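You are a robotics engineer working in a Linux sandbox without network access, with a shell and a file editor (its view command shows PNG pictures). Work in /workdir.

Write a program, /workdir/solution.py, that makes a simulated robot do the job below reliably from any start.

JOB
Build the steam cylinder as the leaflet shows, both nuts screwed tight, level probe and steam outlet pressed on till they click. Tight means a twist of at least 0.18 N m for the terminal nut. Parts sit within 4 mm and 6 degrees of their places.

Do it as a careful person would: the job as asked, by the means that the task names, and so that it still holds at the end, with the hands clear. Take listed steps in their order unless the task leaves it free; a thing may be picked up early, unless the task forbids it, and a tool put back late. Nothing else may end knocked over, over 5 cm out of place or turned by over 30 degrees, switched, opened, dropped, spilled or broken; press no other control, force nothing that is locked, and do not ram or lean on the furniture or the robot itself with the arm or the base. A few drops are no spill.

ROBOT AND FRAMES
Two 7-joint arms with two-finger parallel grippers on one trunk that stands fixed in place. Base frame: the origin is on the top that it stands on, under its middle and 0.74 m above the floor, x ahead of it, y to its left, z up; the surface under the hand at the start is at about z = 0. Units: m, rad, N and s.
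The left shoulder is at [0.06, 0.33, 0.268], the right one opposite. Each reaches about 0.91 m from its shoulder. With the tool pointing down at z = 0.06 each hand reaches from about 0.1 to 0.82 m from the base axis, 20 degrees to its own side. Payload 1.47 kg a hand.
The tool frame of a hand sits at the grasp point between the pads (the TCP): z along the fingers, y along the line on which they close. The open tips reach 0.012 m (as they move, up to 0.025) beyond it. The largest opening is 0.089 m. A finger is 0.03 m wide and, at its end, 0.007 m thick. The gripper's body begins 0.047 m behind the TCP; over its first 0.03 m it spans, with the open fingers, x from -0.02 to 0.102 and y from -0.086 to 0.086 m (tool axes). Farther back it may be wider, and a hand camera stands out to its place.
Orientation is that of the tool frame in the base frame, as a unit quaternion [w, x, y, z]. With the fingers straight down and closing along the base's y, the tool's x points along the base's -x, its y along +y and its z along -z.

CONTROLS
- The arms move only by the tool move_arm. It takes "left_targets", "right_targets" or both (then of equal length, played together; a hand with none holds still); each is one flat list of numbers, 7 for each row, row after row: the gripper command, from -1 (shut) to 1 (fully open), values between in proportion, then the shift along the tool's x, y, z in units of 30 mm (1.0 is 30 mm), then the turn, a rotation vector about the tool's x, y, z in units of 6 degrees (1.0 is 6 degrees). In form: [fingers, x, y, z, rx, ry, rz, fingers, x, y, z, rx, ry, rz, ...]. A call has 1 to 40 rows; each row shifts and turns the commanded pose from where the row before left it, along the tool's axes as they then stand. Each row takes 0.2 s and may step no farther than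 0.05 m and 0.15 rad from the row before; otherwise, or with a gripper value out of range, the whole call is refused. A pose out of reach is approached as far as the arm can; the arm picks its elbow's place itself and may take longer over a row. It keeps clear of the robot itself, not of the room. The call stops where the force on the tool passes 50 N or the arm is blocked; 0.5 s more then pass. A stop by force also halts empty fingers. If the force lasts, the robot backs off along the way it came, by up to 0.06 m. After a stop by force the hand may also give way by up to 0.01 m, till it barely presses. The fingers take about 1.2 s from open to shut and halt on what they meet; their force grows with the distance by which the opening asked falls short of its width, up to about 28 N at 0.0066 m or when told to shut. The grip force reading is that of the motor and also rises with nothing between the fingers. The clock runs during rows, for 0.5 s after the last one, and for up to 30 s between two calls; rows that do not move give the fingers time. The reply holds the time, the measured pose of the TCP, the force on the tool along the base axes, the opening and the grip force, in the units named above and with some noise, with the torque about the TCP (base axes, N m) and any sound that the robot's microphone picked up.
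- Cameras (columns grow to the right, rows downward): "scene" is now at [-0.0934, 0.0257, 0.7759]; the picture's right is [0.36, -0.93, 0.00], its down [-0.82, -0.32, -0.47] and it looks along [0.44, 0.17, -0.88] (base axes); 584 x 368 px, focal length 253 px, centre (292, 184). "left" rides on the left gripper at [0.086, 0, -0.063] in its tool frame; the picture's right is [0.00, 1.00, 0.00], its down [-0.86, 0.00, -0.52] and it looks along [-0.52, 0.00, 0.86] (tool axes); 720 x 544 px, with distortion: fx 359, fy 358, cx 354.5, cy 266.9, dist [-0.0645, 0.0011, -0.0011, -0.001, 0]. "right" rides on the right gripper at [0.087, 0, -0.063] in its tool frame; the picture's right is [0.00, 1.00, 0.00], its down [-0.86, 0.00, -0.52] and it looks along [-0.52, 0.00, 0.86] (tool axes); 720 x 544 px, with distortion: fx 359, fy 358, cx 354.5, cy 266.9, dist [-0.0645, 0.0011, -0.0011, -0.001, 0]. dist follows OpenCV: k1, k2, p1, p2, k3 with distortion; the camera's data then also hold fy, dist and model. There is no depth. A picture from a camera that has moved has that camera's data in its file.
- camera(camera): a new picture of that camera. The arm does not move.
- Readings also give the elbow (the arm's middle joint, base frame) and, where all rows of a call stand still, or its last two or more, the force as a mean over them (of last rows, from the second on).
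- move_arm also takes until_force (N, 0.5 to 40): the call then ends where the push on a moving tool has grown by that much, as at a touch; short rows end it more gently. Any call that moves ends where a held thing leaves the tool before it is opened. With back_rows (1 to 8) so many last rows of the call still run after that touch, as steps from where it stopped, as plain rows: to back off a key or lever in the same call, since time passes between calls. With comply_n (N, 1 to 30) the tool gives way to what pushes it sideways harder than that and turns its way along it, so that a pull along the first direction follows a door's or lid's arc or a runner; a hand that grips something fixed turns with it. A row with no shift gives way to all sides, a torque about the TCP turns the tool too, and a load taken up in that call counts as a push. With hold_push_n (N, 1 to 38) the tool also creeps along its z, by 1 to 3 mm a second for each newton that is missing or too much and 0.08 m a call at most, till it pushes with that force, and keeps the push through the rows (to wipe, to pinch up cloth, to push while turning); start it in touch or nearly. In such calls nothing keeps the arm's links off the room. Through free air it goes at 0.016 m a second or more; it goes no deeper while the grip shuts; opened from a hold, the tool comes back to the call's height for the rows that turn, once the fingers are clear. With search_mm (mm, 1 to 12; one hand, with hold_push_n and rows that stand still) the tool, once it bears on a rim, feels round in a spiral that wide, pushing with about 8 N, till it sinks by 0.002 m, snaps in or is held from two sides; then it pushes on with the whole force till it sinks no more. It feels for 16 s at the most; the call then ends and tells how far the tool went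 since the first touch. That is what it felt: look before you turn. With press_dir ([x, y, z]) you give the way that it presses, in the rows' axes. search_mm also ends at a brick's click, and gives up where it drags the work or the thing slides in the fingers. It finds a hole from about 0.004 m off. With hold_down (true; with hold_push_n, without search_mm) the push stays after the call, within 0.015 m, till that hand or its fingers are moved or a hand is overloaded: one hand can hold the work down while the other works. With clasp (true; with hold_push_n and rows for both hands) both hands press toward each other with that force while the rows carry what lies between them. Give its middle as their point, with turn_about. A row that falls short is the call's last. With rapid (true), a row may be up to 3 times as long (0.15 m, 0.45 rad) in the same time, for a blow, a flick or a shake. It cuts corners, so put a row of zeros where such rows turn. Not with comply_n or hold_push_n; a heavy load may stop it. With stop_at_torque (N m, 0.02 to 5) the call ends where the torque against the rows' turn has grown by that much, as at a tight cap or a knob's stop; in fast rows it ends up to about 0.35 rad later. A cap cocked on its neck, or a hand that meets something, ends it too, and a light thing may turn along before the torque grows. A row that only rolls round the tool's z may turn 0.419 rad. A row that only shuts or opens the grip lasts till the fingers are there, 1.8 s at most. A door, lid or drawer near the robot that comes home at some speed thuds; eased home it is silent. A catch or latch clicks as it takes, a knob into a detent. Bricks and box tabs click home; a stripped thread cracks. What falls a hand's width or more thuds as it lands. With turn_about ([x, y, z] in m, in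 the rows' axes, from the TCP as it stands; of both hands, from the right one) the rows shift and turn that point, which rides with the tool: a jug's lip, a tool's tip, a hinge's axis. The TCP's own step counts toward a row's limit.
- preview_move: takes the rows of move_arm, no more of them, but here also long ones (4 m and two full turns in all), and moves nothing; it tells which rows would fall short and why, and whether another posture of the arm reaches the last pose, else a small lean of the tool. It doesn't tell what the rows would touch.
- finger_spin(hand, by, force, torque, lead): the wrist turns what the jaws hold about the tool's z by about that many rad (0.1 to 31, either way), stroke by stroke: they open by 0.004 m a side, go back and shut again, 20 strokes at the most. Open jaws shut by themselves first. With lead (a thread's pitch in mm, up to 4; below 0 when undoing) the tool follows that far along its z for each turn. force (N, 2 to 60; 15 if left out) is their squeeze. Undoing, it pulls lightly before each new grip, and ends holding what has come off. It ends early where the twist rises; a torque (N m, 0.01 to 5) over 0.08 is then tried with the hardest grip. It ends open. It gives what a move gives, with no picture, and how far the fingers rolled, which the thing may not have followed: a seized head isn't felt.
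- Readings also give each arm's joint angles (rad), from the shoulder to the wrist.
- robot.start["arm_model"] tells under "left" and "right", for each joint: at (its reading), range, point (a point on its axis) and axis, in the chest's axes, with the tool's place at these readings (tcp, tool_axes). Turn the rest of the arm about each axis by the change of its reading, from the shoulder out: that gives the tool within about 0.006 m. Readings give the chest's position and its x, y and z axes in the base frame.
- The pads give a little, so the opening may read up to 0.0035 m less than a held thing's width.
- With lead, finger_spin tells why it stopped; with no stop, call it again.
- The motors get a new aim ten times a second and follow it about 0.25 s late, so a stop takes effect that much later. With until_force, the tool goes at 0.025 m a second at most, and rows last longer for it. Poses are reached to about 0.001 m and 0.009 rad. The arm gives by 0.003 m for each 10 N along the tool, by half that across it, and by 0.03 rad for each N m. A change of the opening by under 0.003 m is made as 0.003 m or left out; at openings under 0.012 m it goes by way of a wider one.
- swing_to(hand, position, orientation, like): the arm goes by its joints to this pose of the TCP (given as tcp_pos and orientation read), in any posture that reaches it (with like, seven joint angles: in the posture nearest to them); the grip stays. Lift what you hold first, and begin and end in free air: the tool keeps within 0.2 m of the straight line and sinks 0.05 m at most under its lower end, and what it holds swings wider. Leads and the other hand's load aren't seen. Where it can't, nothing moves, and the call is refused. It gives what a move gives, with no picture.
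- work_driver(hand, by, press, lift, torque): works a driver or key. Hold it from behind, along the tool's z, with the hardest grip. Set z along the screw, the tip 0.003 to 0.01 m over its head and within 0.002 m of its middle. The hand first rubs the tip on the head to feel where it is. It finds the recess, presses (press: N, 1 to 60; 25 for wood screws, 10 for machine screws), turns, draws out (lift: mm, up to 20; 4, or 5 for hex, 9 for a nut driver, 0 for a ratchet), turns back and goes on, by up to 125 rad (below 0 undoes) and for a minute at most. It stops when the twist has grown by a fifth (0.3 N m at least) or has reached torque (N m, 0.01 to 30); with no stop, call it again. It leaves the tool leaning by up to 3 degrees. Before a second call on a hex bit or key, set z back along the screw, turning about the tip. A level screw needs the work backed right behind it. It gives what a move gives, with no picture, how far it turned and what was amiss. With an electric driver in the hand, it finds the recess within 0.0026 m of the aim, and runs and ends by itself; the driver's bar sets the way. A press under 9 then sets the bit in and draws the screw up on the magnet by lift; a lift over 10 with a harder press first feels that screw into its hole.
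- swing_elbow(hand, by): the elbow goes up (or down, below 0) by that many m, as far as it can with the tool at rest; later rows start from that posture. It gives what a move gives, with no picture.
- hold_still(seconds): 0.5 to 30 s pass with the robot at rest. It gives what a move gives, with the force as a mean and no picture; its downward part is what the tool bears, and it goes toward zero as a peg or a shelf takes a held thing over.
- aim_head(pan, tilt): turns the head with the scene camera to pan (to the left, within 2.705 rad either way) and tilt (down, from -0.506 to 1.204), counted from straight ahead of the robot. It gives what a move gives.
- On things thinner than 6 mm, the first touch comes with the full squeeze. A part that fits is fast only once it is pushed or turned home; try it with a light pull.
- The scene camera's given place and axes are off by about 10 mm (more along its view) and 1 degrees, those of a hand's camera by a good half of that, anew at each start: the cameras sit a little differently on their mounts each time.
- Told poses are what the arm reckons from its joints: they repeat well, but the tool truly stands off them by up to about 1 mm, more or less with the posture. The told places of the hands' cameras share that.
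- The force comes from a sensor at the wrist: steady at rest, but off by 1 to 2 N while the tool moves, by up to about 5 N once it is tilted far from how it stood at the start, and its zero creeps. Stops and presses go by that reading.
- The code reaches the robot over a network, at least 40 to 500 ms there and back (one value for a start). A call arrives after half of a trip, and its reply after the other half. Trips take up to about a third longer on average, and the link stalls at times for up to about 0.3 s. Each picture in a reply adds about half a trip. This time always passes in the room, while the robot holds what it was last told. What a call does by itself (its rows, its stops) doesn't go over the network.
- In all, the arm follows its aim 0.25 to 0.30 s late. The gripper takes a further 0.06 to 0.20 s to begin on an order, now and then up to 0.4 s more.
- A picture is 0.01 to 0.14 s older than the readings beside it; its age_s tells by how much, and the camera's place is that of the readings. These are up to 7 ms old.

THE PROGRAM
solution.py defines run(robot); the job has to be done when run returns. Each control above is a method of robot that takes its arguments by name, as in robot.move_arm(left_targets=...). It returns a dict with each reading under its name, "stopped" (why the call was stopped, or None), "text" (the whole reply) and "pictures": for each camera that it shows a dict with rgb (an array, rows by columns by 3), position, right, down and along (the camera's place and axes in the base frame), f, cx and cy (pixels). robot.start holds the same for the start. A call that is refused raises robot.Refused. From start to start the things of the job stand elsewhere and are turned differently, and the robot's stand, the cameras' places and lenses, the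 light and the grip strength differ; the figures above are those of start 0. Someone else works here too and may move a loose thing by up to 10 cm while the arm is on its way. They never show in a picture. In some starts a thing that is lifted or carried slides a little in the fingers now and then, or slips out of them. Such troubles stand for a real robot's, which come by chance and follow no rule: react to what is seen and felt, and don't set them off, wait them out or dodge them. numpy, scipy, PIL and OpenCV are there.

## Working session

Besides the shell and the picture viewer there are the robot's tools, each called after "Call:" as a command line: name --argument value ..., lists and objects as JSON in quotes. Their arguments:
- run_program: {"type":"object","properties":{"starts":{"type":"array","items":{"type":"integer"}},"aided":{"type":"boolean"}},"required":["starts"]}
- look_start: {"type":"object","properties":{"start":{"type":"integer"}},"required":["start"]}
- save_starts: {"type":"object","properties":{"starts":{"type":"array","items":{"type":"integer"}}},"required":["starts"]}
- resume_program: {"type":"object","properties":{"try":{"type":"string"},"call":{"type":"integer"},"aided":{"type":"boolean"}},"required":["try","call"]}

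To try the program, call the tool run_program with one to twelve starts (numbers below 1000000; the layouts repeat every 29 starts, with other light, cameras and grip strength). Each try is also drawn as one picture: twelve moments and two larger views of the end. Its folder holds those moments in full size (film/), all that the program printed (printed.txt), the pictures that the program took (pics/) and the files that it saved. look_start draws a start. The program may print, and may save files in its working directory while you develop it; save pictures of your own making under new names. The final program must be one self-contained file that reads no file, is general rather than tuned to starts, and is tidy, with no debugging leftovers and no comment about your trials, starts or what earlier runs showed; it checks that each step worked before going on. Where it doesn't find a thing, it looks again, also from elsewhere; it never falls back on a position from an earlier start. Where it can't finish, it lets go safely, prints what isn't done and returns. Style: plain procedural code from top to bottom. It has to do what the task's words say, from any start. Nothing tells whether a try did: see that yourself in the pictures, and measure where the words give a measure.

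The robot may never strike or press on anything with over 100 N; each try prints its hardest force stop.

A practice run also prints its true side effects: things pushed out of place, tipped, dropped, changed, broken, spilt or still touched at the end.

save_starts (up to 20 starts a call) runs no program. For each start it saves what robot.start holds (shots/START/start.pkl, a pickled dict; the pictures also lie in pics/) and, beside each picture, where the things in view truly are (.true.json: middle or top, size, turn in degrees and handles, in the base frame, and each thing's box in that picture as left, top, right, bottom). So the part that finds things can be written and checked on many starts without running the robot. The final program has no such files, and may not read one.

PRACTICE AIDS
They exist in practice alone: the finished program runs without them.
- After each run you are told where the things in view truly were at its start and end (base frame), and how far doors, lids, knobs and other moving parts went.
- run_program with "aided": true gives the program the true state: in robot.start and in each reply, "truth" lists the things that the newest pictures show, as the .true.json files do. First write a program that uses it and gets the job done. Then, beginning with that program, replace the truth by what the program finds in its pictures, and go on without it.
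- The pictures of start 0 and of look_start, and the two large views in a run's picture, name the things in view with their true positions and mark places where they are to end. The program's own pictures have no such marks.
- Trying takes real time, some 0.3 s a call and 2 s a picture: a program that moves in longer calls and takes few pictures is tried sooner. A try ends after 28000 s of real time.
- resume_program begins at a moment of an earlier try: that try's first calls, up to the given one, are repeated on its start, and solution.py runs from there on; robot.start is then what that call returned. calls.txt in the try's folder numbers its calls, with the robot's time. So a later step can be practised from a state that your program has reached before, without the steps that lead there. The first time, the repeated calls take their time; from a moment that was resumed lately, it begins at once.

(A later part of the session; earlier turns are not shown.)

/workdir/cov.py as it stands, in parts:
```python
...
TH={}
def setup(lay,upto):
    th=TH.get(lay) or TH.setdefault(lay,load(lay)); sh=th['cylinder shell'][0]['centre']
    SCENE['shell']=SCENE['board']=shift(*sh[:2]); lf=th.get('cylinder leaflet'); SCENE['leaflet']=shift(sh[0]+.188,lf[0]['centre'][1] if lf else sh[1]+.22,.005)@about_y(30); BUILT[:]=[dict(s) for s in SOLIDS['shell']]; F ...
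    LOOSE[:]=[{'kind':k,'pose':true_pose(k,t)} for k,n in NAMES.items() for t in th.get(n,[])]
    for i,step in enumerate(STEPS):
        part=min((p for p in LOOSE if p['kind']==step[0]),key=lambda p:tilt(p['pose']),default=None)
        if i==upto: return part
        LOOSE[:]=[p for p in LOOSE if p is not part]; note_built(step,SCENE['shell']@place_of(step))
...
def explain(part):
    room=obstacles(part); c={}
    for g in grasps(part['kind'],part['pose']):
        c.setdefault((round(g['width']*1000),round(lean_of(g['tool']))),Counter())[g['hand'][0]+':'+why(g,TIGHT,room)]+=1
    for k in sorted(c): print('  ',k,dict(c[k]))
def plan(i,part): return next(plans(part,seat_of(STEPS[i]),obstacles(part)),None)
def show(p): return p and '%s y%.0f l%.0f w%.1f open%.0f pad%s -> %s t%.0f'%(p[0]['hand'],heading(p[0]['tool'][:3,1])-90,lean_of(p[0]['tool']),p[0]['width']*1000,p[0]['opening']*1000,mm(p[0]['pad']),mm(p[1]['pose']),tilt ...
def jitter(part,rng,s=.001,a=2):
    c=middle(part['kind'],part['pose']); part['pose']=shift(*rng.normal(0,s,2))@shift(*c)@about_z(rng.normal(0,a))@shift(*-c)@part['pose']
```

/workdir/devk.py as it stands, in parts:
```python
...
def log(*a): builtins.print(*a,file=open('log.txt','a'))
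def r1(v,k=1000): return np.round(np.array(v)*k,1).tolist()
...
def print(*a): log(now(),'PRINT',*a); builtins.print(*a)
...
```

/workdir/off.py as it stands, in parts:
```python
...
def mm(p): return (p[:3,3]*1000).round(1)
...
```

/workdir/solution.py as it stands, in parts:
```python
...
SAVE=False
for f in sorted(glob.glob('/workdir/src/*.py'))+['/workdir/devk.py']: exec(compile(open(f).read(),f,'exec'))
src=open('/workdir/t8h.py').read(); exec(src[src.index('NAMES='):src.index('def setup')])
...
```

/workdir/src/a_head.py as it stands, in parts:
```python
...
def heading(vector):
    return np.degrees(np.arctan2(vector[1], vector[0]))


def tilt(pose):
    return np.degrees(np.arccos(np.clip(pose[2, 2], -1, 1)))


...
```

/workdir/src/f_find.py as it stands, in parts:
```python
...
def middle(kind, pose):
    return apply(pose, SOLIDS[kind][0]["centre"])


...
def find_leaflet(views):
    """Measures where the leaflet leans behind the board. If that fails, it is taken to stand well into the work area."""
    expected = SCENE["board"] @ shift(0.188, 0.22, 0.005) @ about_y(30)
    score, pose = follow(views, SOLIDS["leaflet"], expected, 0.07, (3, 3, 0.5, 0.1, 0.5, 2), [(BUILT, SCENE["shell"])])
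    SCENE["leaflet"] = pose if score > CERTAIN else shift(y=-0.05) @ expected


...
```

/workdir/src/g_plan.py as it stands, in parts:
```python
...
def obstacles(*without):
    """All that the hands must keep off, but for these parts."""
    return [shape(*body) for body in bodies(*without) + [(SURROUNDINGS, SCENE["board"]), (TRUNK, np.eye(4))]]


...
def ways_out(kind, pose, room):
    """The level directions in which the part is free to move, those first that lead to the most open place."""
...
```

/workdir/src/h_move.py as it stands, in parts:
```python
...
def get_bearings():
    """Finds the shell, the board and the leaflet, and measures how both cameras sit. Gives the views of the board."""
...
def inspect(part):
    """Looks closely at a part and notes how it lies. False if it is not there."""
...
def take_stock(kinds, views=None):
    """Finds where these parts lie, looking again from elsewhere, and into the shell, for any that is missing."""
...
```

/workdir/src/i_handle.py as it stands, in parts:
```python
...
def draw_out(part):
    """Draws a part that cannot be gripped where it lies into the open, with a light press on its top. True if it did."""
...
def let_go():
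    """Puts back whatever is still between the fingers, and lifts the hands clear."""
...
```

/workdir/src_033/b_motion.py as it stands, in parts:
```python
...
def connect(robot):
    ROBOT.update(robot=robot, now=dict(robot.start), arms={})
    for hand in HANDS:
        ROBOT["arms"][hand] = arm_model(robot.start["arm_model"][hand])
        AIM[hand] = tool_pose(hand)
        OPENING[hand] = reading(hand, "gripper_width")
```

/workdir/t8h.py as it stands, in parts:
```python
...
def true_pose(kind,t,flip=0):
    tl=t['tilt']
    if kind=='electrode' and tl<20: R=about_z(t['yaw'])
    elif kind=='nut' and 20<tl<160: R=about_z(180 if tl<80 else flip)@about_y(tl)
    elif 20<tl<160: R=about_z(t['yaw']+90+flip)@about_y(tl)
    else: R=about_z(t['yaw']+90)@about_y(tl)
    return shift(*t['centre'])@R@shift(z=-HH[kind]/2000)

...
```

```bash
cd /workdir && cat > e9.py <<'EOF'
import glob
SAVE=True
for f in sorted(glob.glob('/workdir/src/*.py'))+['/workdir/devk.py']: exec(compile(open(f).read(),f,'exec'))
def run(robot):
  try:
    connect(robot)
    take_stock([s[0] for s in STEPS],get_bearings())
    for part in [p for p in LOOSE if p['kind'] in ('probe','outlet','nut')]:
        try:
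            if not inspect(part): log('not seen'); continue
            kind=part['kind']; before=middle(**part); i=[s[0] for s in STEPS].index(kind)
            t0=time.process_time(); w=ways_out(kind,part['pose'],obstacles(part)); log('WAYS',kind,[(round(heading(a)),round(b,2)) for a,b in w],'%.1fs'%(time.process_time()-t0))
            r=draw_out(part); exp=middle(**part); ok=inspect(part)
            log('DRAG',kind,r,'from',r1(before-SCENE['shell'][:3,3]),'expected',r1(exp-before),'got',r1(middle(**part)-before),ok,'t%.0f'%tilt(part['pose']))
        except Trouble as t: log('TROUBLE',t); let_go()
    let_go()
  except Exception: log(traceback.format_exc())
EOF
cp e9.py solution.py; sed -n '/^NAMES=/,/^def setup/p' t8h.py; cat /tmp/allmock.out
```

```text
NAMES={'strainer':'tall strainer','electrode':'electrode','bar':'spacer bar','gasket':'rim gasket','lid':'cylinder lid','washer':'sealing washer','nut':'terminal nut','probe':'level probe','outlet':'steam outlet'}
def true_pose(kind,t,flip=0):
    tl=t['tilt']
    if kind=='electrode' and tl<20: R=about_z(t['yaw'])
    elif kind=='nut' and 20<tl<160: R=about_z(180 if tl<80 else flip)@about_y(tl)
    elif 20<tl<160: R=about_z(t['yaw']+90+flip)@about_y(tl)
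    else: R=about_z(t['yaw']+90)@about_y(tl)
    return shift(*t['centre'])@R@shift(z=-HH[kind]/2000)

def setup(s,upto,flip=0):
```

Call:
run_program --starts '[3,27,16,22]' --aided true

```text
start 3: the program ran to its end; ended at 323 s after 190 calls; force stops 0; side effects: none; picture: runs/035_start3/film.png
truly, at the start (base frame, m): tall strainer middle [0.47, -0.087, 0.066], turned 16.0 degrees; electrode middle [0.43, 0.018, 0.092], turned -90.0 degrees; electrode middle [0.43, -0.047, 0.092], turned -90.0 degrees; spacer bar middle [0.225, 0.18, 0.027], turned -90.0 degrees; rim gasket middle [0.27, 0.37, 0.025], turned -90.0 degrees; cylinder lid middle [0.44, 0.37, 0.024], turned -90.0 degrees; sealing washer middle [0.32, 0.02, 0.024], turned -90.0 degrees; sealing washer middle [0.32, -0.04, 0.024], turned -90.0 degrees; terminal nut middle [0.273, 0.05, 0.019], turned -9.0 degrees; terminal nut middle [0.227, -0.167, 0.019], turned -71.0 degrees; level probe middle [0.171, -0.126, 0.008], turned -161.0 degrees; steam outlet middle [0.206, 0.072, 0.027], turned -106.0 degrees; cylinder shell middle [0.355, 0.18, 0.081], turned -90.0 degrees; blue work t-shirt middle [0.358, -0.358, 0.048], its own corners (two of the hem, then the upper outer ends) [[0.349, -0.265, 0.009], [0.377, -0.368, 0.006], [0.228, -0.277, 0.016], [0.417, -0.289, 0.005]], the middle of its top edge [0.326, -0.467, 0.009], 12% lying open; cylinder kit board middle [0.355, 0.18, 0.024], turned -90.0 degrees; white laundry tote middle [0.335, -0.366, 0.038], turned -180.0 degrees
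truly, at the end (base frame, m): tall strainer middle [0.47, -0.087, 0.066], turned 16.0 degrees; electrode middle [0.43, 0.018, 0.092], turned -90.0 degrees; electrode middle [0.43, -0.047, 0.092], turned -90.0 degrees; spacer bar middle [0.225, 0.18, 0.027], turned -90.0 degrees; rim gasket middle [0.27, 0.37, 0.025], turned -90.0 degrees; cylinder lid middle [0.44, 0.37, 0.024], turned -90.0 degrees; sealing washer middle [0.32, 0.02, 0.024], turned -90.0 degrees; sealing washer middle [0.32, -0.04, 0.024], turned -90.0 degrees; terminal nut middle [0.273, 0.02, 0.019], turned -9.0 degrees; terminal nut middle [0.262, -0.168, 0.019], turned -71.0 degrees; level probe middle [0.17, -0.124, 0.008], turned -161.0 degrees; steam outlet middle [0.2, 0.052, 0.027], turned -73.0 degrees; blue work t-shirt middle [0.358, -0.358, 0.048], its own corners (two of the hem, then the upper outer ends) [[0.349, -0.265, 0.009], [0.377, -0.368, 0.006], [0.228, -0.277, 0.016], [0.417, -0.289, 0.005]], the middle of its top edge [0.326, -0.467, 0.009], 12% lying open; white laundry tote middle [0.335, -0.366, 0.038], turned -180.0 degrees; red plug middle [0.224, 0.638, 0.007], turned -90.0 degrees; red plug middle [0.224, 0.662, 0.007], turned -90.0 degrees

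start 27: the program ran to its end; ended at 336 s after 181 calls; force stops 0; side effects: none; picture: runs/035_start27/film.png
truly, at the start (base frame, m): tall strainer middle [0.51, 0.058, 0.066], turned 158.0 degrees; electrode middle [0.43, 0.018, 0.092], turned -90.0 degrees; electrode middle [0.43, -0.047, 0.092], turned -90.0 degrees; spacer bar middle [0.225, 0.18, 0.027], turned -90.0 degrees; rim gasket middle [0.27, 0.37, 0.025], turned -90.0 degrees; cylinder lid middle [0.44, 0.37, 0.024], turned -90.0 degrees; sealing washer middle [0.32, 0.02, 0.024], turned -90.0 degrees; sealing washer middle [0.32, -0.04, 0.024], turned -90.0 degrees; terminal nut middle [0.227, -0.082, 0.019], turned -60.0 degrees; terminal nut middle [0.339, -0.176, 0.019], turned -55.0 degrees; level probe middle [0.163, -0.133, 0.008], turned 173.0 degrees; steam outlet middle [0.126, 0.051, 0.015], turned -13.0 degrees; cylinder shell middle [0.355, 0.18, 0.081], turned -90.0 degrees; cylinder kit board middle [0.355, 0.18, 0.024], turned -90.0 degrees; blue work t-shirt middle [0.358, -0.358, 0.048], its own corners (two of the hem, then the upper outer ends) [[0.349, -0.265, 0.009], [0.377, -0.368, 0.006], [0.228, -0.277, 0.016], [0.417, -0.289, 0.005]], the middle of its top edge [0.326, -0.467, 0.009], 12% lying open; cylinder leaflet middle [0.637, 0.395, 0.133], turned -90.0 degrees
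truly, at the end (base frame, m): tall strainer middle [0.51, 0.058, 0.066], turned 158.0 degrees; electrode middle [0.43, 0.018, 0.092], turned -90.0 degrees; electrode middle [0.43, -0.047, 0.092], turned -90.0 degrees; spacer bar middle [0.225, 0.18, 0.027], turned -90.0 degrees; rim gasket middle [0.27, 0.37, 0.025], turned -90.0 degrees; cylinder lid middle [0.44, 0.37, 0.024], turned -90.0 degrees; sealing washer middle [0.32, 0.02, 0.024], turned -90.0 degrees; sealing washer middle [0.32, -0.04, 0.024], turned -90.0 degrees; terminal nut middle [0.252, -0.107, 0.019], turned -60.0 degrees; terminal nut middle [0.374, -0.177, 0.019], turned -55.0 degrees; level probe middle [0.084, -0.18, 0.008], turned -174.0 degrees; steam outlet middle [0.126, 0.051, 0.015], turned -13.0 degrees; blue work t-shirt middle [0.358, -0.358, 0.048], its own corners (two of the hem, then the upper outer ends) [[0.349, -0.265, 0.009], [0.377, -0.368, 0.006], [0.228, -0.277, 0.016], [0.417, -0.289, 0.005]], the middle of its top edge [0.326, -0.467, 0.009], 12% lying open; white laundry tote middle [0.335, -0.366, 0.038], turned -180.0 degrees; red plug middle [0.224, 0.638, 0.007], turned -90.0 degrees; red plug middle [0.224, 0.662, 0.007], turned -90.0 degrees

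start 16: the program ran to its end; ended at 299 s after 189 calls; force stops 0; side effects: none; picture: runs/035_start16/film.png
truly, at the start (base frame, m): tall strainer middle [0.465, -0.207, 0.066], turned 148.0 degrees; electrode middle [0.43, -0.032, 0.092], turned -90.0 degrees; electrode middle [0.43, -0.097, 0.092], turned -90.0 degrees; spacer bar middle [0.225, 0.13, 0.027], turned -90.0 degrees; rim gasket middle [0.27, 0.32, 0.025], turned -90.0 degrees; cylinder lid middle [0.44, 0.32, 0.024], turned -90.0 degrees; sealing washer middle [0.32, -0.03, 0.024], turned -90.0 degrees; sealing washer middle [0.32, -0.09, 0.024], turned -90.0 degrees; terminal nut middle [0.293, 0.019, 0.019], turned -169.0 degrees; terminal nut middle [0.296, -0.222, 0.019], turned 105.0 degrees; level probe middle [0.181, -0.085, 0.014], turned -125.0 degrees; steam outlet middle [0.118, -0.053, 0.015], turned 81.0 degrees; cylinder shell middle [0.355, 0.13, 0.081], turned -90.0 degrees; cylinder kit board middle [0.355, 0.13, 0.024], turned -90.0 degrees; blue work t-shirt middle [0.358, -0.408, 0.048], its own corners (two of the hem, then the upper outer ends) [[0.349, -0.315, 0.009], [0.377, -0.418, 0.006], [0.228, -0.327, 0.016], [0.417, -0.339, 0.005]], the middle of its top edge [0.326, -0.517, 0.009], 12% lying open; white laundry tote middle [0.335, -0.416, 0.038], turned -180.0 degrees
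truly, at the end (base frame, m): tall strainer middle [0.465, -0.207, 0.066], turned 148.0 degrees; electrode middle [0.43, -0.032, 0.092], turned -90.0 degrees; electrode middle [0.43, -0.097, 0.092], turned -90.0 degrees; spacer bar middle [0.225, 0.13, 0.027], turned -90.0 degrees; rim gasket middle [0.27, 0.32, 0.025], turned -90.0 degrees; cylinder lid middle [0.44, 0.32, 0.024], turned -90.0 degrees; sealing washer middle [0.32, -0.03, 0.024], turned -90.0 degrees; sealing washer middle [0.32, -0.09, 0.024], turned -90.0 degrees; terminal nut middle [0.293, 0.019, 0.019], turned -167.0 degrees; terminal nut middle [0.33, -0.222, 0.019], turned 105.0 degrees; level probe middle [0.172, -0.101, 0.012], turned 50.0 degrees; steam outlet middle [0.118, -0.053, 0.015], turned 82.0 degrees; blue work t-shirt middle [0.358, -0.408, 0.048], its own corners (two of the hem, then the upper outer ends) [[0.349, -0.315, 0.009], [0.377, -0.418, 0.006], [0.228, -0.327, 0.016], [0.417, -0.339, 0.005]], the middle of its top edge [0.326, -0.517, 0.009], 12% lying open; white laundry tote middle [0.335, -0.416, 0.038], turned -180.0 degrees; red plug middle [0.224, 0.588, 0.007], turned -90.0 degrees; red plug middle [0.224, 0.612, 0.007], turned -90.0 degrees

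start 22: the program ran to its end; ended at 408 s after 226 calls; force stops 0; side effects: none; picture: runs/035_start22/film.png
truly, at the start (base frame, m): tall strainer middle [0.467, -0.099, 0.066], turned -52.0 degrees; electrode middle [0.43, 0.018, 0.092], turned -90.0 degrees; electrode middle [0.43, -0.047, 0.092], turned -90.0 degrees; spacer bar middle [0.225, 0.18, 0.027], turned -90.0 degrees; rim gasket middle [0.27, 0.37, 0.025], turned -90.0 degrees; cylinder lid middle [0.44, 0.37, 0.024], turned -90.0 degrees; sealing washer middle [0.32, 0.02, 0.024], turned -90.0 degrees; sealing washer middle [0.32, -0.04, 0.024], turned -90.0 degrees; terminal nut middle [0.223, -0.005, 0.019], turned -161.0 degrees; terminal nut middle [0.294, -0.187, 0.019], turned -113.0 degrees; level probe middle [0.186, 0.138, 0.02], turned 39.0 degrees; steam outlet middle [0.198, -0.072, 0.027], turned 116.0 degrees; cylinder shell middle [0.355, 0.18, 0.081], turned -90.0 degrees; cylinder kit board middle [0.355, 0.18, 0.024], turned -90.0 degrees; cylinder leaflet middle [0.637, 0.395, 0.133], turned -90.0 degrees; blue work t-shirt middle [0.358, -0.358, 0.048], its own corners (two of the hem, then the upper outer ends) [[0.349, -0.265, 0.009], [0.377, -0.369, 0.006], [0.228, -0.278, 0.016], [0.417, -0.289, 0.005]], the middle of its top edge [0.325, -0.467, 0.009], 12% lying open
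truly, at the end (base frame, m): tall strainer middle [0.467, -0.099, 0.066], turned -52.0 degrees; electrode middle [0.43, 0.018, 0.092], turned -90.0 degrees; spacer bar middle [0.225, 0.18, 0.027], turned -90.0 degrees; rim gasket middle [0.27, 0.37, 0.025], turned -90.0 degrees; cylinder lid middle [0.44, 0.37, 0.024], turned -90.0 degrees; sealing washer middle [0.32, 0.02, 0.024], turned -90.0 degrees; sealing washer middle [0.32, -0.04, 0.024], turned -90.0 degrees; terminal nut middle [0.249, -0.032, 0.019], turned -161.0 degrees; terminal nut middle [0.267, -0.161, 0.019], turned -113.0 degrees; level probe middle [0.184, 0.138, 0.02], turned 45.0 degrees; steam outlet middle [0.203, -0.081, 0.027], turned 115.0 degrees; cylinder shell middle [0.355, 0.18, 0.081], turned -90.0 degrees; blue work t-shirt middle [0.358, -0.358, 0.048], its own corners (two of the hem, then the upper outer ends) [[0.349, -0.265, 0.009], [0.377, -0.369, 0.006], [0.228, -0.278, 0.016], [0.417, -0.289, 0.005]], the middle of its top edge [0.325, -0.467, 0.009], 12% lying open; white laundry tote middle [0.335, -0.366, 0.038], turned -180.0 degrees; cylinder kit board middle [0.355, 0.18, 0.024], turned -90.0 degrees
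```

```bash
cd /workdir && grep -h -E 'WAYS|DRAG|TROUBLE|Trace|Error|not seen' runs/035_start*/log.txt; cat /tmp/allmock.out
```

```text
WAYS outlet [(-39, 0.02), (51, 0.06), (-84, 0.06), (96, 0.06), (6, 0.02), (-129, 0.06), (-174, 0.06), (141, 0.05)] 1.1s
DRAG outlet True from [-241.9, -179.6, 16.9] expected [15.6, -12.5, 0.0] got [-0.4, 0.5, 0.0] True t101
WAYS probe [(-122, 0.06), (-77, 0.02), (103, 0.06), (-167, 0.02)] 0.5s
DRAG probe True from [-188.3, -206.2, 10.1] expected [-10.6, -17.0, 0.0] got [-9.0, -16.4, 0.2] True t103
WAYS nut [(-135, 0.06), (-180, 0.06), (-90, 0.06)] 1.2s
DRAG nut True from [-62.4, -110.3, 21.0] expected [-28.3, -28.3, 0.0] got [-0.1, 0.1, -0.2] True t177
WAYS nut [(0, 0.06), (135, 0.06), (45, 0.06), (-180, 0.06), (-45, 0.06), (-90, 0.06)] 1.5s
DRAG nut True from [-59.1, -351.5, 21.0] expected [40.0, 0.0, 0.0] got [33.4, 0.2, -0.0] True t0
WAYS outlet [(-19, 0.06), (-64, 0.06), (161, 0.06), (-154, 0.06), (26, 0.06), (116, 0.06), (71, 0.03), (-109, 0.06)] 2.2s
DRAG outlet True from [-161.2, -254.5, 28.9] expected [31.6, -0.1, 0.0] got [5.2, -8.9, 0.1] True t102
WAYS probe [(-141, 0.06), (-96, 0.06), (174, 0.06), (-51, 0.06), (84, 0.02), (129, 0.06)] 1.5s
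DRAG probe True from [-159.3, -54.7, 20.0] expected [6.8, -30.9, 0.0] got [0.2, 0.3, 1.2] True t83
WAYS nut [(135, 0.06), (0, 0.06), (45, 0.06), (-180, 0.06), (90, 0.06), (-45, 0.06), (-135, 0.06)] 1.9s
DRAG nut True from [-61.1, -366.7, 21.0] expected [-28.3, 28.3, 0.0] got [-26.9, 25.8, -0.0] True t0
WAYS nut [(-45, 0.06), (90, 0.06), (-180, 0.06), (45, 0.06), (135, 0.06), (0, 0.06), (-135, 0.06), (-90, 0.04)] 2.6s
DRAG nut True from [-130.6, -184.5, 21.0] expected [28.3, -28.3, 0.0] got [25.8, -26.6, 0.0] True t0
WAYS outlet [(76, 0.06), (-14, 0.04), (31, 0.04), (-59, 0.06), (121, 0.06), (-104, 0.06)] 1.0s
DRAG outlet True from [-230.3, -135.2, 16.9] expected [9.6, 38.8, 0.0] got [0.3, 0.1, -0.0] True t101
WAYS probe [(127, 0.06), (172, 0.06), (-98, 0.06), (-143, 0.06)] 0.9s
DRAG probe True from [-193.4, -330.2, 8.0] expected [0.0, 0.0, 0.0] got [0.0, 0.0, 0.0] False t90
WAYS nut [(-45, 0.06), (45, 0.06), (90, 0.06), (-90, 0.06), (-180, 0.06), (135, 0.06), (0, 0.06), (-135, 0.06)] 3.0s
DRAG nut True from [-127.7, -261.6, 21.0] expected [28.3, -28.3, 0.0] got [24.7, -24.4, 0.0] True t0
WAYS nut [(0, 0.06), (-180, 0.06), (45, 0.06), (135, 0.06), (-45, 0.06), (-135, 0.06), (90, 0.05), (-90, 0.06)] 1.8s
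DRAG nut True from [-15.8, -356.1, 21.0] expected [40.0, 0.0, 0.0] got [35.3, -0.7, -0.0] True t0
WAYS outlet [(-106, 0.06), (164, 0.06), (-16, 0.03), (-151, 0.06), (-61, 0.06), (119, 0.06)] 1.7s
DRAG outlet True from [-142.9, -110.1, 28.9] expected [-5.5, -19.2, 0.0] got [-7.2, -19.6, 0.0] True t101
WAYS probe [(110, 0.06), (155, 0.06), (-160, 0.06), (-115, 0.06)] 0.9s
DRAG probe True from [-190.0, -288.9, 8.0] expected [-13.9, 37.5, 0.0] got [-0.7, 1.2, -0.0] True t90
WAYS nut [(-90, 0.06), (-135, 0.06), (135, 0.06), (-45, 0.03), (-180, 0.03)] 1.2s
DRAG nut True from [-81.9, -130.0, 21.0] expected [0.0, -40.0, 0.0] got [-0.7, -30.0, -0.0] True t0
WAYS nut [(0, 0.06), (90, 0.06), (45, 0.06), (135, 0.06), (-45, 0.06)] 2.2s
DRAG nut True from [-128.1, -346.1, 21.0] expected [40.0, 0.0, 0.0] got [35.7, -2.2, 0.0] True t0
layout 0 robot time 1151 calls 491 cpu 21 picks 15 
layout 1 robot time 1274 calls 562 cpu 27 picks 17 
layout 2 robot time 1168 calls 495 cpu 23 picks 15 
layout 3 robot time 1169 calls 497 cpu 24 picks 15 
layout 4 robot time 1257 calls 548 cpu 38 picks 18 
layout 5 robot time 1175 calls 502 cpu 22 picks 15 
layout 6 robot time 1157 calls 492 cpu 23 picks 15 
layout 7 robot time 1238 calls 533 cpu 34 picks 17 
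layout 8 robot time 1153 calls 489 cpu 23 picks 15 
layout 9 robot time 1147 calls 484 cpu 23 picks 15 
layout 10 robot time 1186 calls 507 cpu 28 picks 15 
layout 11 robot time 1254 calls 548 cpu 36 picks 17 
layout 12 robot time 1273 calls 553 cpu 40 picks 18 
layout 13 robot time 1168 calls 496 cpu 22 picks 15 
layout 14 robot time 1163 calls 498 cpu 22 picks 15 
layout 15 robot time 1172 calls 503 cpu 22 picks 15 
layout 16 robot time 1241 calls 530 cpu 24 picks 16 
layout 17 robot time 1183 calls 507 cpu 23 picks 15 
layout 18 robot time 1229 calls 535 cpu 24 picks 16 
layout 19 robot time 1214 calls 521 cpu 39 picks 16 
layout 20 robot time 1212 calls 522 cpu 29 picks 16 
layout 21 robot time 1172 calls 503 cpu 23 picks 15 
layout 22 robot time 1132 calls 469 cpu 20 picks 14 
layout 23 robot time 1167 calls 502 cpu 23 picks 15 
layout 24 robot time 1144 calls 485 cpu 23 picks 15 
layout 25 robot time 1211 calls 520 cpu 24 picks 16 
layout 26 robot time 1164 calls 500 cpu 23 picks 15 
layout 27 robot time 1156 calls 490 cpu 25 picks 15 
layout 28 robot time 1155 calls 489 cpu 24 picks 15 
```

```bash
cd /workdir && for s in 3 27 16 22; do echo == $s; grep -n -B3 -A1 'hold_push_n' runs/035_start$s/calls.log | cut -c1-260 | sed -e 's/ q \[[^]]*\]//' ; done | head -90
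```

```text
== 3
49- 117.4   24 #49 move_ l  p [215.8, 78.5, 107.4] y-106 l-0 F [-0.1, 0.2, 0.3] w 0.0 
50- 119.0   24 #50 move_ l {'until_force': 8} p [215.6, 78.8, 91.9] y-106 l-0 F [0.1, 0.3, 0.3] w 0.0 
51- 122.9   24 #51 move_ l {'until_force': 2} p [216.0, 78.8, 70.0] y-106 l-0 F [0.4, 0.4, 0.7] w 0.0 stopped in row 14 (left hand): TOUCH
52: 125.9   24 #52 move_ l {'hold_push_n': 3} p [205.1, 40.5, 70.4] y-106 l-0 F [0.4, -0.3, 1.8] w 0.0 
53- 127.6   24 #53 move_ l  p [204.7, 40.8, 89.6] y-106 l-0 F [0.0, 0.3, -0.1] w 0.0 
--
71- 173.4   29 #71 move_ l  p [169.2, -119.0, 75.7] y-250 l-0 F [0.3, 0.4, 0.3] w 0.0 
72- 174.9   29 #72 move_ l {'until_force': 8} p [169.2, -119.5, 60.6] y-250 l-0 F [0.5, 0.4, 0.1] w 0.0 
73- 178.6   29 #73 move_ l {'until_force': 2} p [169.1, -118.9, 40.3] y-250 l-0 F [0.2, 0.9, 0.7] w 0.0 stopped in row 13 (left hand): TOUCH
74: 181.4   29 #74 move_ l {'hold_push_n': 3} p [155.9, -82.5, 41.6] y-250 l-0 F [0.1, 1.3, 6.6] w 0.0 
75- 183.2   29 #75 move_ l  p [155.4, -81.5, 59.0] y-250 l-0 F [0.5, 0.1, 0.1] w 0.0 
--
97- 237.1   35 #97 move_ l  p [273.9, 59.6, 100.0] y-270 l-0 F [0.7, -0.1, 0.2] w 0.0 
98- 239.3   35 #98 move_ l {'until_force': 8} p [274.1, 59.3, 70.5] y-270 l-0 F [0.2, 0.2, 0.5] w 0.0 
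99- 243.0   35 #99 move_ l {'until_force': 2} p [274.2, 59.5, 50.3] y-270 l-0 F [0.3, 0.5, 0.3] w 0.0 stopped in row 13 (left hand): TOUCH
100: 245.8   35 #100 move_ l {'hold_push_n': 3} p [273.8, 19.4, 50.6] y-270 l-0 F [0.1, 0.7, 0.8] w 0.0 
101- 247.3   35 #101 move_ l  p [273.5, 19.4, 70.1] y-270 l-0 F [0.4, 0.1, 0.3] w 0.0 
--
119- 294.3   41 #119 move_ l  p [217.6, -167.3, 86.3] y0 l0 F [0.6, 0.3, -0.1] w 0.0 
120- 295.8   41 #120 move_ l {'until_force': 8} p [217.4, -167.0, 70.6] y0 l0 F [0.0, 0.8, -0.1] w 0.0 
121- 299.6   41 #121 move_ l {'until_force': 2} p [217.4, -167.4, 50.5] y0 l0 F [-0.2, 0.9, 0.8] w 0.0 stopped in row 13 (left hand): TOUCH
122: 302.6   41 #122 move_ l {'hold_push_n': 3} p [256.9, -167.3, 50.3] y0 l0 F [-1.4, 0.5, 3.8] w 0.0 
123- 304.3   41 #123 move_ l  p [257.8, -167.2, 69.0] y0 l0 F [0.2, 0.2, 0.3] w 0.0 
== 27
52- 130.8   23 #52 move_ l  p [123.0, 34.2, 285.0] y76 l0 F [0.3, 0.1, 0.1] w 0.0 
53- 139.9   23 #53 move_ l {'until_force': 8} p [122.7, 35.0, 81.2] y76 l0 F [0.1, -0.1, 0.2] w 0.0 
54- 144.2   23 #54 move_ l {'until_force': 2} p [122.6, 33.7, 59.0] y76 l-0 F [-0.1, -0.5, 1.2] w 0.0 stopped in row 14 (left hand): TOUCH
55: 147.1   23 #55 move_ l {'hold_push_n': 3} p [132.5, 73.5, 54.6] y76 l-0 F [0.2, 0.0, 0.1] w 0.0 
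56- 148.7   23 #56 move_ l  p [132.5, 73.5, 74.6] y76 l-0 F [0.3, -0.1, -0.2] w 0.0 
--
91- 248.7   41 #91 move_ l  p [220.7, -74.8, 85.6] y-45 l0 F [0.1, -0.1, 0.0] w 0.0 
92- 250.4   41 #92 move_ l {'until_force': 8} p [220.9, -75.3, 70.5] y-45 l0 F [0.3, -0.2, 0.2] w 0.0 
93- 254.4   41 #93 move_ l {'until_force': 2} p [220.8, -75.2, 50.1] y-45 l0 F [0.0, -0.1, 0.5] w 0.0 stopped in row 13 (left hand): TOUCH
94: 257.2   41 #94 move_ l {'hold_push_n': 3} p [249.0, -103.5, 50.2] y-45 l-0 F [-1.6, 1.0, 3.8] w 0.0 
95- 258.8   41 #95 move_ l  p [249.3, -103.4, 68.9] y-45 l0 F [0.2, -0.1, -0.1] w 0.0 
--
113- 306.4   46 #113 move_ l  p [329.8, -176.4, 100.1] y-0 l0 F [0.2, 0.0, 0.0] w 0.0 
114- 308.8   46 #114 move_ l {'until_force': 8} p [329.9, -176.7, 69.9] y-0 l0 F [0.1, 0.0, 0.1] w 0.0 
115- 312.7   46 #115 move_ l {'until_force': 2} p [329.8, -176.6, 50.2] y-0 l0 F [0.1, 0.0, 0.2] w 0.0 stopped in row 12 (left hand): TOUCH
116: 315.6   46 #116 move_ l {'hold_push_n': 3} p [368.7, -178.0, 50.1] y-0 l0 F [-1.8, 0.0, 3.9] w 0.0 
117- 317.2   46 #117 move_ l  p [369.8, -176.6, 68.7] y-0 l0 F [-0.1, 0.0, -0.2] w 0.0 
== 16
49- 108.2   21 #49 move_ r  p [106.2, -42.9, 284.9] y-219 l-0 F [-0.1, -0.2, 0.3] w 0.0 
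50- 117.0   21 #50 move_ r {'until_force': 8} p [106.5, -43.1, 81.0] y-219 l-0 F [-0.2, 0.2, 0.3] w 0.0 
51- 120.3   21 #51 move_ r {'until_force': 2} p [106.0, -43.2, 59.4] y-219 l-0 F [-0.3, 0.2, 0.9] w 0.0 stopped in row 13 (right hand): TOUCH
52: 122.0   21 #52 move_ r {'hold_push_n': 3} p [122.3, -56.6, 57.7] y-219 l-0 F [0.3, 0.4, 0.2] w 0.0 
53- 123.6   21 #53 move_ r  p [121.9, -55.8, 78.5] y-219 l-0 F [0.1, 0.1, 0.0] w 0.0 
--
67- 154.8   26 #67 move_ l  p [173.5, -68.3, 94.5] y-122 l-0 F [0.0, -0.2, -0.2] w 0.0 
68- 156.8   26 #68 move_ l {'until_force': 8} p [173.2, -68.0, 64.6] y-122 l-0 F [0.0, -0.1, -0.1] w 0.0 
69- 160.2   26 #69 move_ l {'until_force': 2} p [172.7, -68.3, 43.5] y-122 l-0 F [0.0, 0.1, -0.1] w 0.0 stopped in row 12 (left hand): TOUCH
70: 163.0   26 #70 move_ l {'hold_push_n': 3} p [151.9, -102.5, 42.6] y-122 l-0 F [1.4, -0.6, 3.0] w 0.0 
71- 164.7   26 #71 move_ l  p [152.0, -101.6, 61.5] y-122 l-0 F [-0.4, -0.2, 0.0] w 0.0 
--
93- 212.5   33 #93 move_ l  p [296.2, 22.1, 87.5] y45 l15 F [0.2, 0.3, 0.6] w 0.0 
94- 213.8   33 #94 move_ l {'until_force': 8} p [295.8, 22.1, 72.5] y45 l15 F [0.1, 0.1, 0.4] w 0.0 
95- 217.1   33 #95 move_ l {'until_force': 2} p [295.6, 21.3, 53.1] y45 l15 F [0.1, 0.4, 0.4] w 0.0 stopped in row 12 (left hand): TOUCH
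96: 219.9   33 #96 move_ l {'hold_push_n': 3} p [268.0, -6.5, 45.5] y45 l15 F [0.2, 0.4, 0.4] w 0.0 
97- 221.6   33 #97 move_ l  p [267.5, -6.6, 65.7] y45 l15 F [-0.1, 0.1, 0.5] w 0.0 
--
118- 271.8   40 #118 move_ l  p [286.6, -221.3, 100.0] y0 l0 F [0.1, 0.1, 0.1] w 0.0 
119- 273.8   40 #119 move_ l {'until_force': 8} p [286.6, -222.0, 70.0] y0 l0 F [0.2, 0.0, 0.1] w 0.0 
120- 277.1   40 #120 move_ l {'until_force': 2} p [287.2, -221.5, 50.1] y0 l0 F [-0.1, -0.2, 0.6] w 0.0 stopped in row 12 (left hand): TOUCH
121: 279.9   40 #121 move_ l {'hold_push_n': 3} p [325.9, -221.8, 50.2] y0 l-0 F [-1.5, 0.2, 3.1] w 0.0 
122- 281.4   40 #122 move_ l  p [326.3, -221.4, 68.9] y0 l0 F [0.1, 0.0, -0.1] w 0.0 
== 22
75- 188.6   38 #75 move_ l  p [183.3, -72.3, 107.4] y-19 l0 F [-0.5, -0.4, -0.1] w 0.0 
76- 190.3   38 #76 move_ l {'until_force': 8} p [183.2, -72.3, 92.0] y-19 l-0 F [-0.5, -0.3, -0.2] w 0.0 
77- 194.3   38 #77 move_ l {'until_force': 2} p [183.2, -73.1, 71.4] y-19 l0 F [-0.7, -0.3, 0.3] w 0.0 stopped in row 13 (left hand): TOUCH
78: 197.1   38 #78 move_ l {'hold_push_n': 3} p [221.2, -85.5, 67.5] y-19 l0 F [-0.6, -0.5, -0.1] w 0.0 
79- 198.9   38 #79 move_ l  p [221.0, -85.2, 87.9] y-19 l0 F [-0.4, -0.4, -0.2] w 0.0 
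--
101- 259.9   49 #101 move_ l  p [195.8, 133.9, 147.5] y-96 l-0 F [-0.4, -0.5, -0.2] w 0.0 
102- 264.1   49 #102 move_ l {'until_force': 8} p [195.7, 134.3, 71.9] y-96 l-0 F [-0.4, -0.4, -0.1] w 0.0 
103- 268.1   49 #103 move_ l {'until_force': 2} p [195.9, 133.6, 52.3] y-96 l-0 F [-1.3, 0.2, 3.0] w 0.0 stopped in row 13 (left hand): TOUCH
104: 270.9   49 #104 move_ l {'hold_push_n': 3} p [191.2, 94.0, 52.4] y-96 l-0 F [-0.3, -0.6, -0.2] w 0.0 
105- 272.7   49 #105 move_ l  p [191.3, 94.0, 72.8] y-96 l-0 F [-0.5, -0.5, -0.3] w 0.0 
--
123- 322.6   56 #123 move_ l  p [299.8, -194.8, 85.3] y-225 l0 F [-0.3, -0.7, -0.3] w 0.0 
124- 324.3   56 #124 move_ l {'until_force': 8} p [300.2, -195.3, 70.5] y-225 l0 F [-0.3, -0.6, -0.2] w 0.0 
125- 328.1   56 #125 move_ l {'until_force': 2} p [300.1, -195.3, 50.6] y-225 l0 F [-0.4, -0.6, 0.4] w 0.0 stopped in row 13 (left hand): TOUCH
126: 331.1   56 #126 move_ l {'hold_push_n': 3} p [272.8, -168.4, 50.6] y-225 l-0 F [1.0, -1.6, 2.9] w 0.0 
127- 332.8   56 #127 move_ l  p [272.1, -166.8, 68.4] y-225 l0 F [-0.3, -0.6, -0.3] w 0.0 
--
145- 379.7   63 #145 move_ l  p [216.3, 1.0, 85.3] y-45 l-0 F [-0.2, -0.4, -0.3] w 0.0 
146- 381.4   63 #146 move_ l {'until_force': 8} p [216.3, 1.2, 70.5] y-45 l-0 F [-0.6, -0.5, -0.4] w 0.0 
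147- 385.3   63 #147 move_ l {'until_force': 2} p [216.8, 1.0, 50.6] y-45 l-0 F [-0.5, -0.1, 0.2] w 0.0 stopped in row 13 (left hand): TOUCH
148: 388.1   63 #148 move_ l {'hold_push_n': 3} p [245.0, -28.0, 50.4] y-45 l-0 F [-1.5, 0.6, 4.5] w 0.0 
149- 389.9   63 #149 move_ l  p [244.8, -27.2, 68.9] y-45 l-0 F [-0.5, -0.3, -0.5] w 0.0 
```

```bash
cd /workdir && grep -n -A14 'WAYS probe' runs/035_start27/log.txt | cut -c1-220;  grep -n -B2 -A4 'WAYS probe' runs/035_start3/log.txt | cut -c1-220; grep -n 'w 0.00' runs/035_start27/calls.log | cut -c1-200 | sed -e 's/ q \[[^]]*\]//' | head -20
```

```text
11:WAYS probe [(127, 0.06), (172, 0.06), (-98, 0.06), (-143, 0.06)] 0.9s
12- 220.4   34 #83   identify v21,22 -0.20 probe [179.6, -121.2, 7.2] t75.9 h-95 ERR [95.6, 58.8, -0.8] true t90 y-174
13-DRAG probe True from [-193.4, -330.2, 8.0] expected [0.0, 0.0, 0.0] got [0.0, 0.0, 0.0] False t90
14- 229.4   35 #87   identify v23,24 0.55 nut [227.6, -82.1, 19.0] t0.0 h0 ERR [0.6, -0.1, 0.0] true t0 y-60
15-WAYS nut [(-45, 0.06), (45, 0.06), (90, 0.06), (-90, 0.06), (-180, 0.06), (135, 0.06), (0, 0.06), (-135, 0.06)] 3.0s
16-     257.2   41 #94 move_ l {'hold_push_n': 3} p [249.0, -103.5, 50.2] y-45 l-0 q [65, 17, 2, 128, -1, 35, -158] F [-1.6, 1.0, 3.8] w 0.0 
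17- 273.5   42 #101   identify v25,26 0.58 nut [252.3, -106.5, 19.4] t0.0 h-0 ERR [0.3, 0.5, 0.4] true t0 y-60
18-DRAG nut True from [-127.7, -261.6, 21.0] expected [28.3, -28.3, 0.0] got [24.7, -24.4, 0.0] True t0
19- 288.8   43 #108   identify v27,28 0.60 nut [339.6, -176.5, 19.1] t0.0 h0 ERR [0.6, -0.5, 0.1] true t0 y-55
20-WAYS nut [(0, 0.06), (-180, 0.06), (45, 0.06), (135, 0.06), (-45, 0.06), (-135, 0.06), (90, 0.05), (-90, 0.06)] 1.8s
21-     315.6   46 #116 move_ l {'hold_push_n': 3} p [368.7, -178.0, 50.1] y-0 l0 q [56, 36, 3, 97, -2, 47, -120] F [-1.8, 0.0, 3.9] w 0.0 
22- 333.4   47 #125   identify v29,30 0.59 nut [374.8, -177.2, 19.3] t0.0 h0 ERR [0.8, -0.2, 0.3] true t0 y-55
23-DRAG nut True from [-15.8, -356.1, 21.0] expected [40.0, 0.0, 0.0] got [35.3, -0.7, -0.0] True t0
9-DRAG outlet True from [-142.9, -110.1, 28.9] expected [-5.5, -19.2, 0.0] got [-7.2, -19.6, 0.0] True t101
10- 164.2   27 #69   identify v19,20 0.47 probe [171.8, -125.7, 7.8] t90.0 h110 ERR [0.8, 0.3, -0.2] true t90 y-161
11:WAYS probe [(110, 0.06), (155, 0.06), (-160, 0.06), (-115, 0.06)] 0.9s
12-     181.4   29 #74 move_ l {'hold_push_n': 3} p [155.9, -82.5, 41.6] y-250 l-0 q [67, 11, 9, 139, -4, 30, 10] F [0.1, 1.3, 6.6] w 0.0 
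13- 192.8   31 #81   identify v21,22 0.45 probe [171.0, -124.6, 8.7] t89.9 h110 ERR [1.0, -0.6, 0.7] true t90 y-161
14-DRAG probe True from [-190.0, -288.9, 8.0] expected [-13.9, 37.5, 0.0] got [-0.7, 1.2, -0.0] True t90
15- 218.8   32 #91   identify v23,24 0.54 nut [274.0, 49.2, 19.3] t0.0 h0 ERR [1.0, -0.8, 0.3] true t0 y-9
```

```bash
cd /workdir && cat t62.py; sed -n 52,66p runs/035_start27/calls.log | cut -c1-200 | sed -e 's/ q \[[^]]*\]//' | head -3; grep -n '#7[0-9] \|#8[0-2] ' runs/035_start27/calls.log | cut -c1-200 | sed -e 's/ q \[[^]]*\]//'
```

```text
from cov import *
def sdrag(p):
    t=time.time(); d=next(drags(p['kind'],p['pose'],obstacles(p)),None)
    print('  drag',d and (d[0],'y%.0f l%.0f'%(heading(d[1][:3,1])-90,lean_of(d[1])),mm(d[2]-d[1]),mm(d[3]-p['pose'])),'%.0f s'%(time.time()-t))
    if d: p['pose']=d[3]
    return d
def solve(i,p):
    for k in range(4):
        t=time.time(); pl=plan(i,p); print(p['kind'],(middle(**p)*1000).round(),show(pl),'%.0f s'%(time.time()-t))
        if pl or not sdrag(p): break
if __name__=='__main__':
    p=setup(3,10); p['pose']=true_pose('probe',TH[3]['level probe'][0],180); solve(10,p)
    for lay,c in ((1,(.698,.067,.015)),(1,(.722,.0,.015)),(7,(.581,.102,.015))):
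      for flip in (0,180):
        p=setup(lay,0); p['pose']=true_pose('strainer',dict(centre=c,tilt=90,yaw=3 if lay==1 else 90),flip); solve(0,p)
 130.8   23 #52 move_ l  p [123.0, 34.2, 285.0] y76 l0 F [0.3, 0.1, 0.1] w 0.0 
 139.9   23 #53 move_ l {'until_force': 8} p [122.7, 35.0, 81.2] y76 l0 F [0.1, -0.1, 0.2] w 0.0 
 144.2   23 #54 move_ l {'until_force': 2} p [122.6, 33.7, 59.0] y76 l-0 F [-0.1, -0.5, 1.2] w 0.0 stopped in row 14 (left hand): TOUCH
70: 182.5   28 #70 camera right
71: 189.5   32 #71 move_ r  p [163.2, -152.5, 285.5] y-45 l0 F [0.2, -0.3, -0.6] w 0.0888 
72: 192.8   32 #72 swing r  p [299.3, -519.9, 329.7] y-180 l-0 F [0.3, 0.0, -0.1] w 0.0888 
73: 196.5   32 #73 swing l  p [164.0, -153.7, 287.8] y-233 l-15 F [0.3, 0.0, 0.1] w 0.0 
74: 199.1   32 #74 move_ l  p [163.5, -153.5, 78.4] y-233 l-15 F [0.2, -0.1, 0.2] w 0.0 
75: 200.8   32 #75 move_ l {'until_force': 8} p [163.7, -153.2, 63.8] y-233 l-15 F [0.1, -0.1, 0.1] w 0.0 
76: 205.2   32 #76 move_ l {'until_force': 2} p [163.3, -152.8, 35.0] y-233 l-15 F [0.2, 0.0, 0.2] w 0.0 
77: 206.8   32 #77 move_ l  p [163.3, -153.0, 55.8] y-233 l-15 F [0.3, 0.0, -0.1] w 0.0 
78: 208.3   32 #78 move_ l {'until_force': 15} p [164.0, -152.8, 70.4] y-233 l-15 F [0.0, -0.1, -0.1] w 0.0 
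79: 212.3   32 #79 move_ l  p [162.3, -150.7, 128.5] y-135 l0 F [0.1, -0.5, 0.4] w 0.0 
80: 214.8   32 #80 move_ l  p [162.2, -150.6, 127.6] y-135 l0 F [0.1, 0.0, -0.2] w 0.0888 
81: 214.8   32 #81 camera left
82: 220.4   32 #82 move_ l  p [161.4, -109.5, 120.4] y90 l-20 F [0.0, 0.4, -0.4] w 0.0888 
```

```bash
cd /workdir && cat > t66.py <<'EOF'
from cov import *
rng=np.random.default_rng(1)
for flip in (0,180):
  for k in range(6):
    part=setup(3,10); t=TH[3]['level probe'][0]; part['pose']=true_pose('probe',t,flip); jitter(part,rng)
    t0=time.time(); p=plan(10,part); print(flip,mm(part['pose']),'h%.0f'%heading(part['pose'][:3,2]),show(p),'%.1fs'%(time.time()-t0))
    if p is None and k<6: explain(part)
EOF
sed -i '1a import time' t66.py; python3 t66.py 2>&1 | cut -c1-220 | head -70
```

```text
0 [161.7 -98.9   8. ] h-70 left y-250 l0 w4.8 open10 pad[ 0.   0.  21.6] -> [ 413.1 -211.9   20. ] t90 2.6s
0 [159.9 -98.9   8. ] h-70 left y-250 l0 w4.8 open19 pad[ 8.   0.  21.6] -> [ 413.1 -211.9   20. ] t90 2.1s
0 [160.8 -99.1   8. ] h-70 left y-250 l0 w4.8 open10 pad[ 0.   0.  21.6] -> [ 413.1 -211.9   20. ] t90 2.7s
0 [161.4 -99.8   8. ] h-70 left y-250 l0 w4.8 open10 pad[ 0.   0.  21.6] -> [ 413.1 -211.9   20. ] t90 2.7s
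0 [161.9 -99.4   8. ] h-72 left y-252 l0 w4.8 open10 pad[ 0.   0.  21.6] -> [ 413.1 -211.9   20. ] t90 2.7s
0 [162.9 -99.3   8. ] h-72 left y-252 l0 w4.8 open10 pad[ 0.   0.  21.6] -> [ 413.1 -211.9   20. ] t90 2.7s
180 [ 179.3 -152.7    8. ] h109 left y-251 l0 w16.0 open21 pad[ 8.   0.  21.7] -> [ 413.1 -211.9   20. ] t90 2.7s
180 [ 181.3 -150.6    8. ] h111 left y-249 l0 w16.0 open21 pad[ 8.   0.  21.7] -> [ 413.1 -211.9   20. ] t90 2.8s
180 [ 177.1 -154.5    8. ] h109 left y-251 l0 w16.0 open21 pad[ 0.   0.  21.7] -> [ 413.1 -211.9   20. ] t90 2.7s
180 [ 180.  -152.1    8. ] h109 left y-251 l0 w16.0 open21 pad[ 8.   0.  21.7] -> [ 413.1 -211.9   20. ] t90 2.5s
180 [ 181.7 -153.8    8. ] h108 None 8.5s
   (5, -68) {'l:self': 2, 'l:board': 2, 'r:board': 2, 'r:self': 2}
   (5, -45) {'l:self': 1, 'l:board': 3, 'r:board': 3, 'r:self': 1}
   (5, -30) {'l:board': 3, 'l:self': 1, 'r:self': 1, 'r:board': 3}
   (5, -15) {'l:self': 2, 'l:board': 6, 'r:board': 6, 'r:self': 2}
   (5, 0) {'l:board': 60, 'r:board': 60, 'l:self': 12, 'r:self': 12}
   (5, 15) {'l:board': 6, 'l:self': 2, 'r:self': 2, 'r:board': 6}
   (5, 25) {'l:self': 2, 'l:board': 6, 'r:board': 6, 'r:self': 2}
   (5, 33) {'l:board': 4, 'r:board': 4}
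   (16, -68) {'l:board': 2, 'r:board': 2}
   (16, -45) {'l:board': 2, 'r:board': 2}
   (16, -30) {'l:board': 2, 'r:board': 2}
   (16, -15) {'l:board': 2, 'r:board': 2}
   (16, 0) {'l:board': 36, 'r:board': 36}
   (16, 15) {'l:board': 2, 'r:board': 2}
   (16, 25) {'l:board': 2, 'r:board': 2}
   (16, 33) {'l:board': 2, 'r:board': 2}
   (56, -68) {'l:board': 1, 'r:board': 1}
   (56, -45) {'l:board': 1, 'r:board': 1}
   (56, -30) {'l:board': 1, 'r:board': 1}
   (56, -15) {'l:board': 1, 'r:board': 1}
   (56, 0) {'l:board': 6, 'r:board': 6}
   (56, 15) {'l:board': 1, 'r:board': 1}
   (56, 25) {'l:board': 1, 'r:board': 1}
   (56, 33) {'l:board': 1, 'r:board': 1}
180 [ 183.1 -151.5    8. ] h110 None 8.6s
   (5, -68) {'l:self': 2, 'l:board': 2, 'r:board': 2, 'r:self': 2}
   (5, -45) {'l:self': 1, 'l:board': 3, 'r:board': 3, 'r:self': 1}
   (5, -30) {'l:board': 3, 'l:self': 1, 'r:self': 1, 'r:board': 3}
   (5, -15) {'l:self': 2, 'l:board': 6, 'r:board': 6, 'r:self': 2}
   (5, 0) {'l:board': 60, 'r:board': 60, 'l:self': 12, 'r:self': 12}
   (5, 15) {'l:board': 6, 'l:self': 2, 'r:self': 2, 'r:board': 6}
   (5, 25) {'l:self': 2, 'l:board': 6, 'r:board': 6, 'r:self': 2}
   (5, 33) {'l:board': 4, 'r:board': 4}
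   (16, -68) {'l:board': 2, 'r:board': 2}
   (16, -45) {'l:board': 2, 'r:board': 2}
   (16, -30) {'l:board': 2, 'r:board': 2}
   (16, -15) {'l:board': 2, 'r:board': 2}
   (16, 0) {'l:board': 36, 'r:board': 36}
   (16, 15) {'l:board': 2, 'r:board': 2}
   (16, 25) {'l:board': 2, 'r:board': 2}
   (16, 33) {'l:board': 2, 'r:board': 2}
   (56, -68) {'l:board': 1, 'r:board': 1}
   (56, -45) {'l:board': 1, 'r:board': 1}
   (56, -30) {'l:board': 1, 'r:board': 1}
   (56, -15) {'l:board': 1, 'r:board': 1}
   (56, 0) {'l:board': 6, 'r:board': 6}
   (56, 15) {'l:board': 1, 'r:board': 1}
   (56, 25) {'l:board': 1, 'r:board': 1}
   (56, 33) {'l:board': 1, 'r:board': 1}
```

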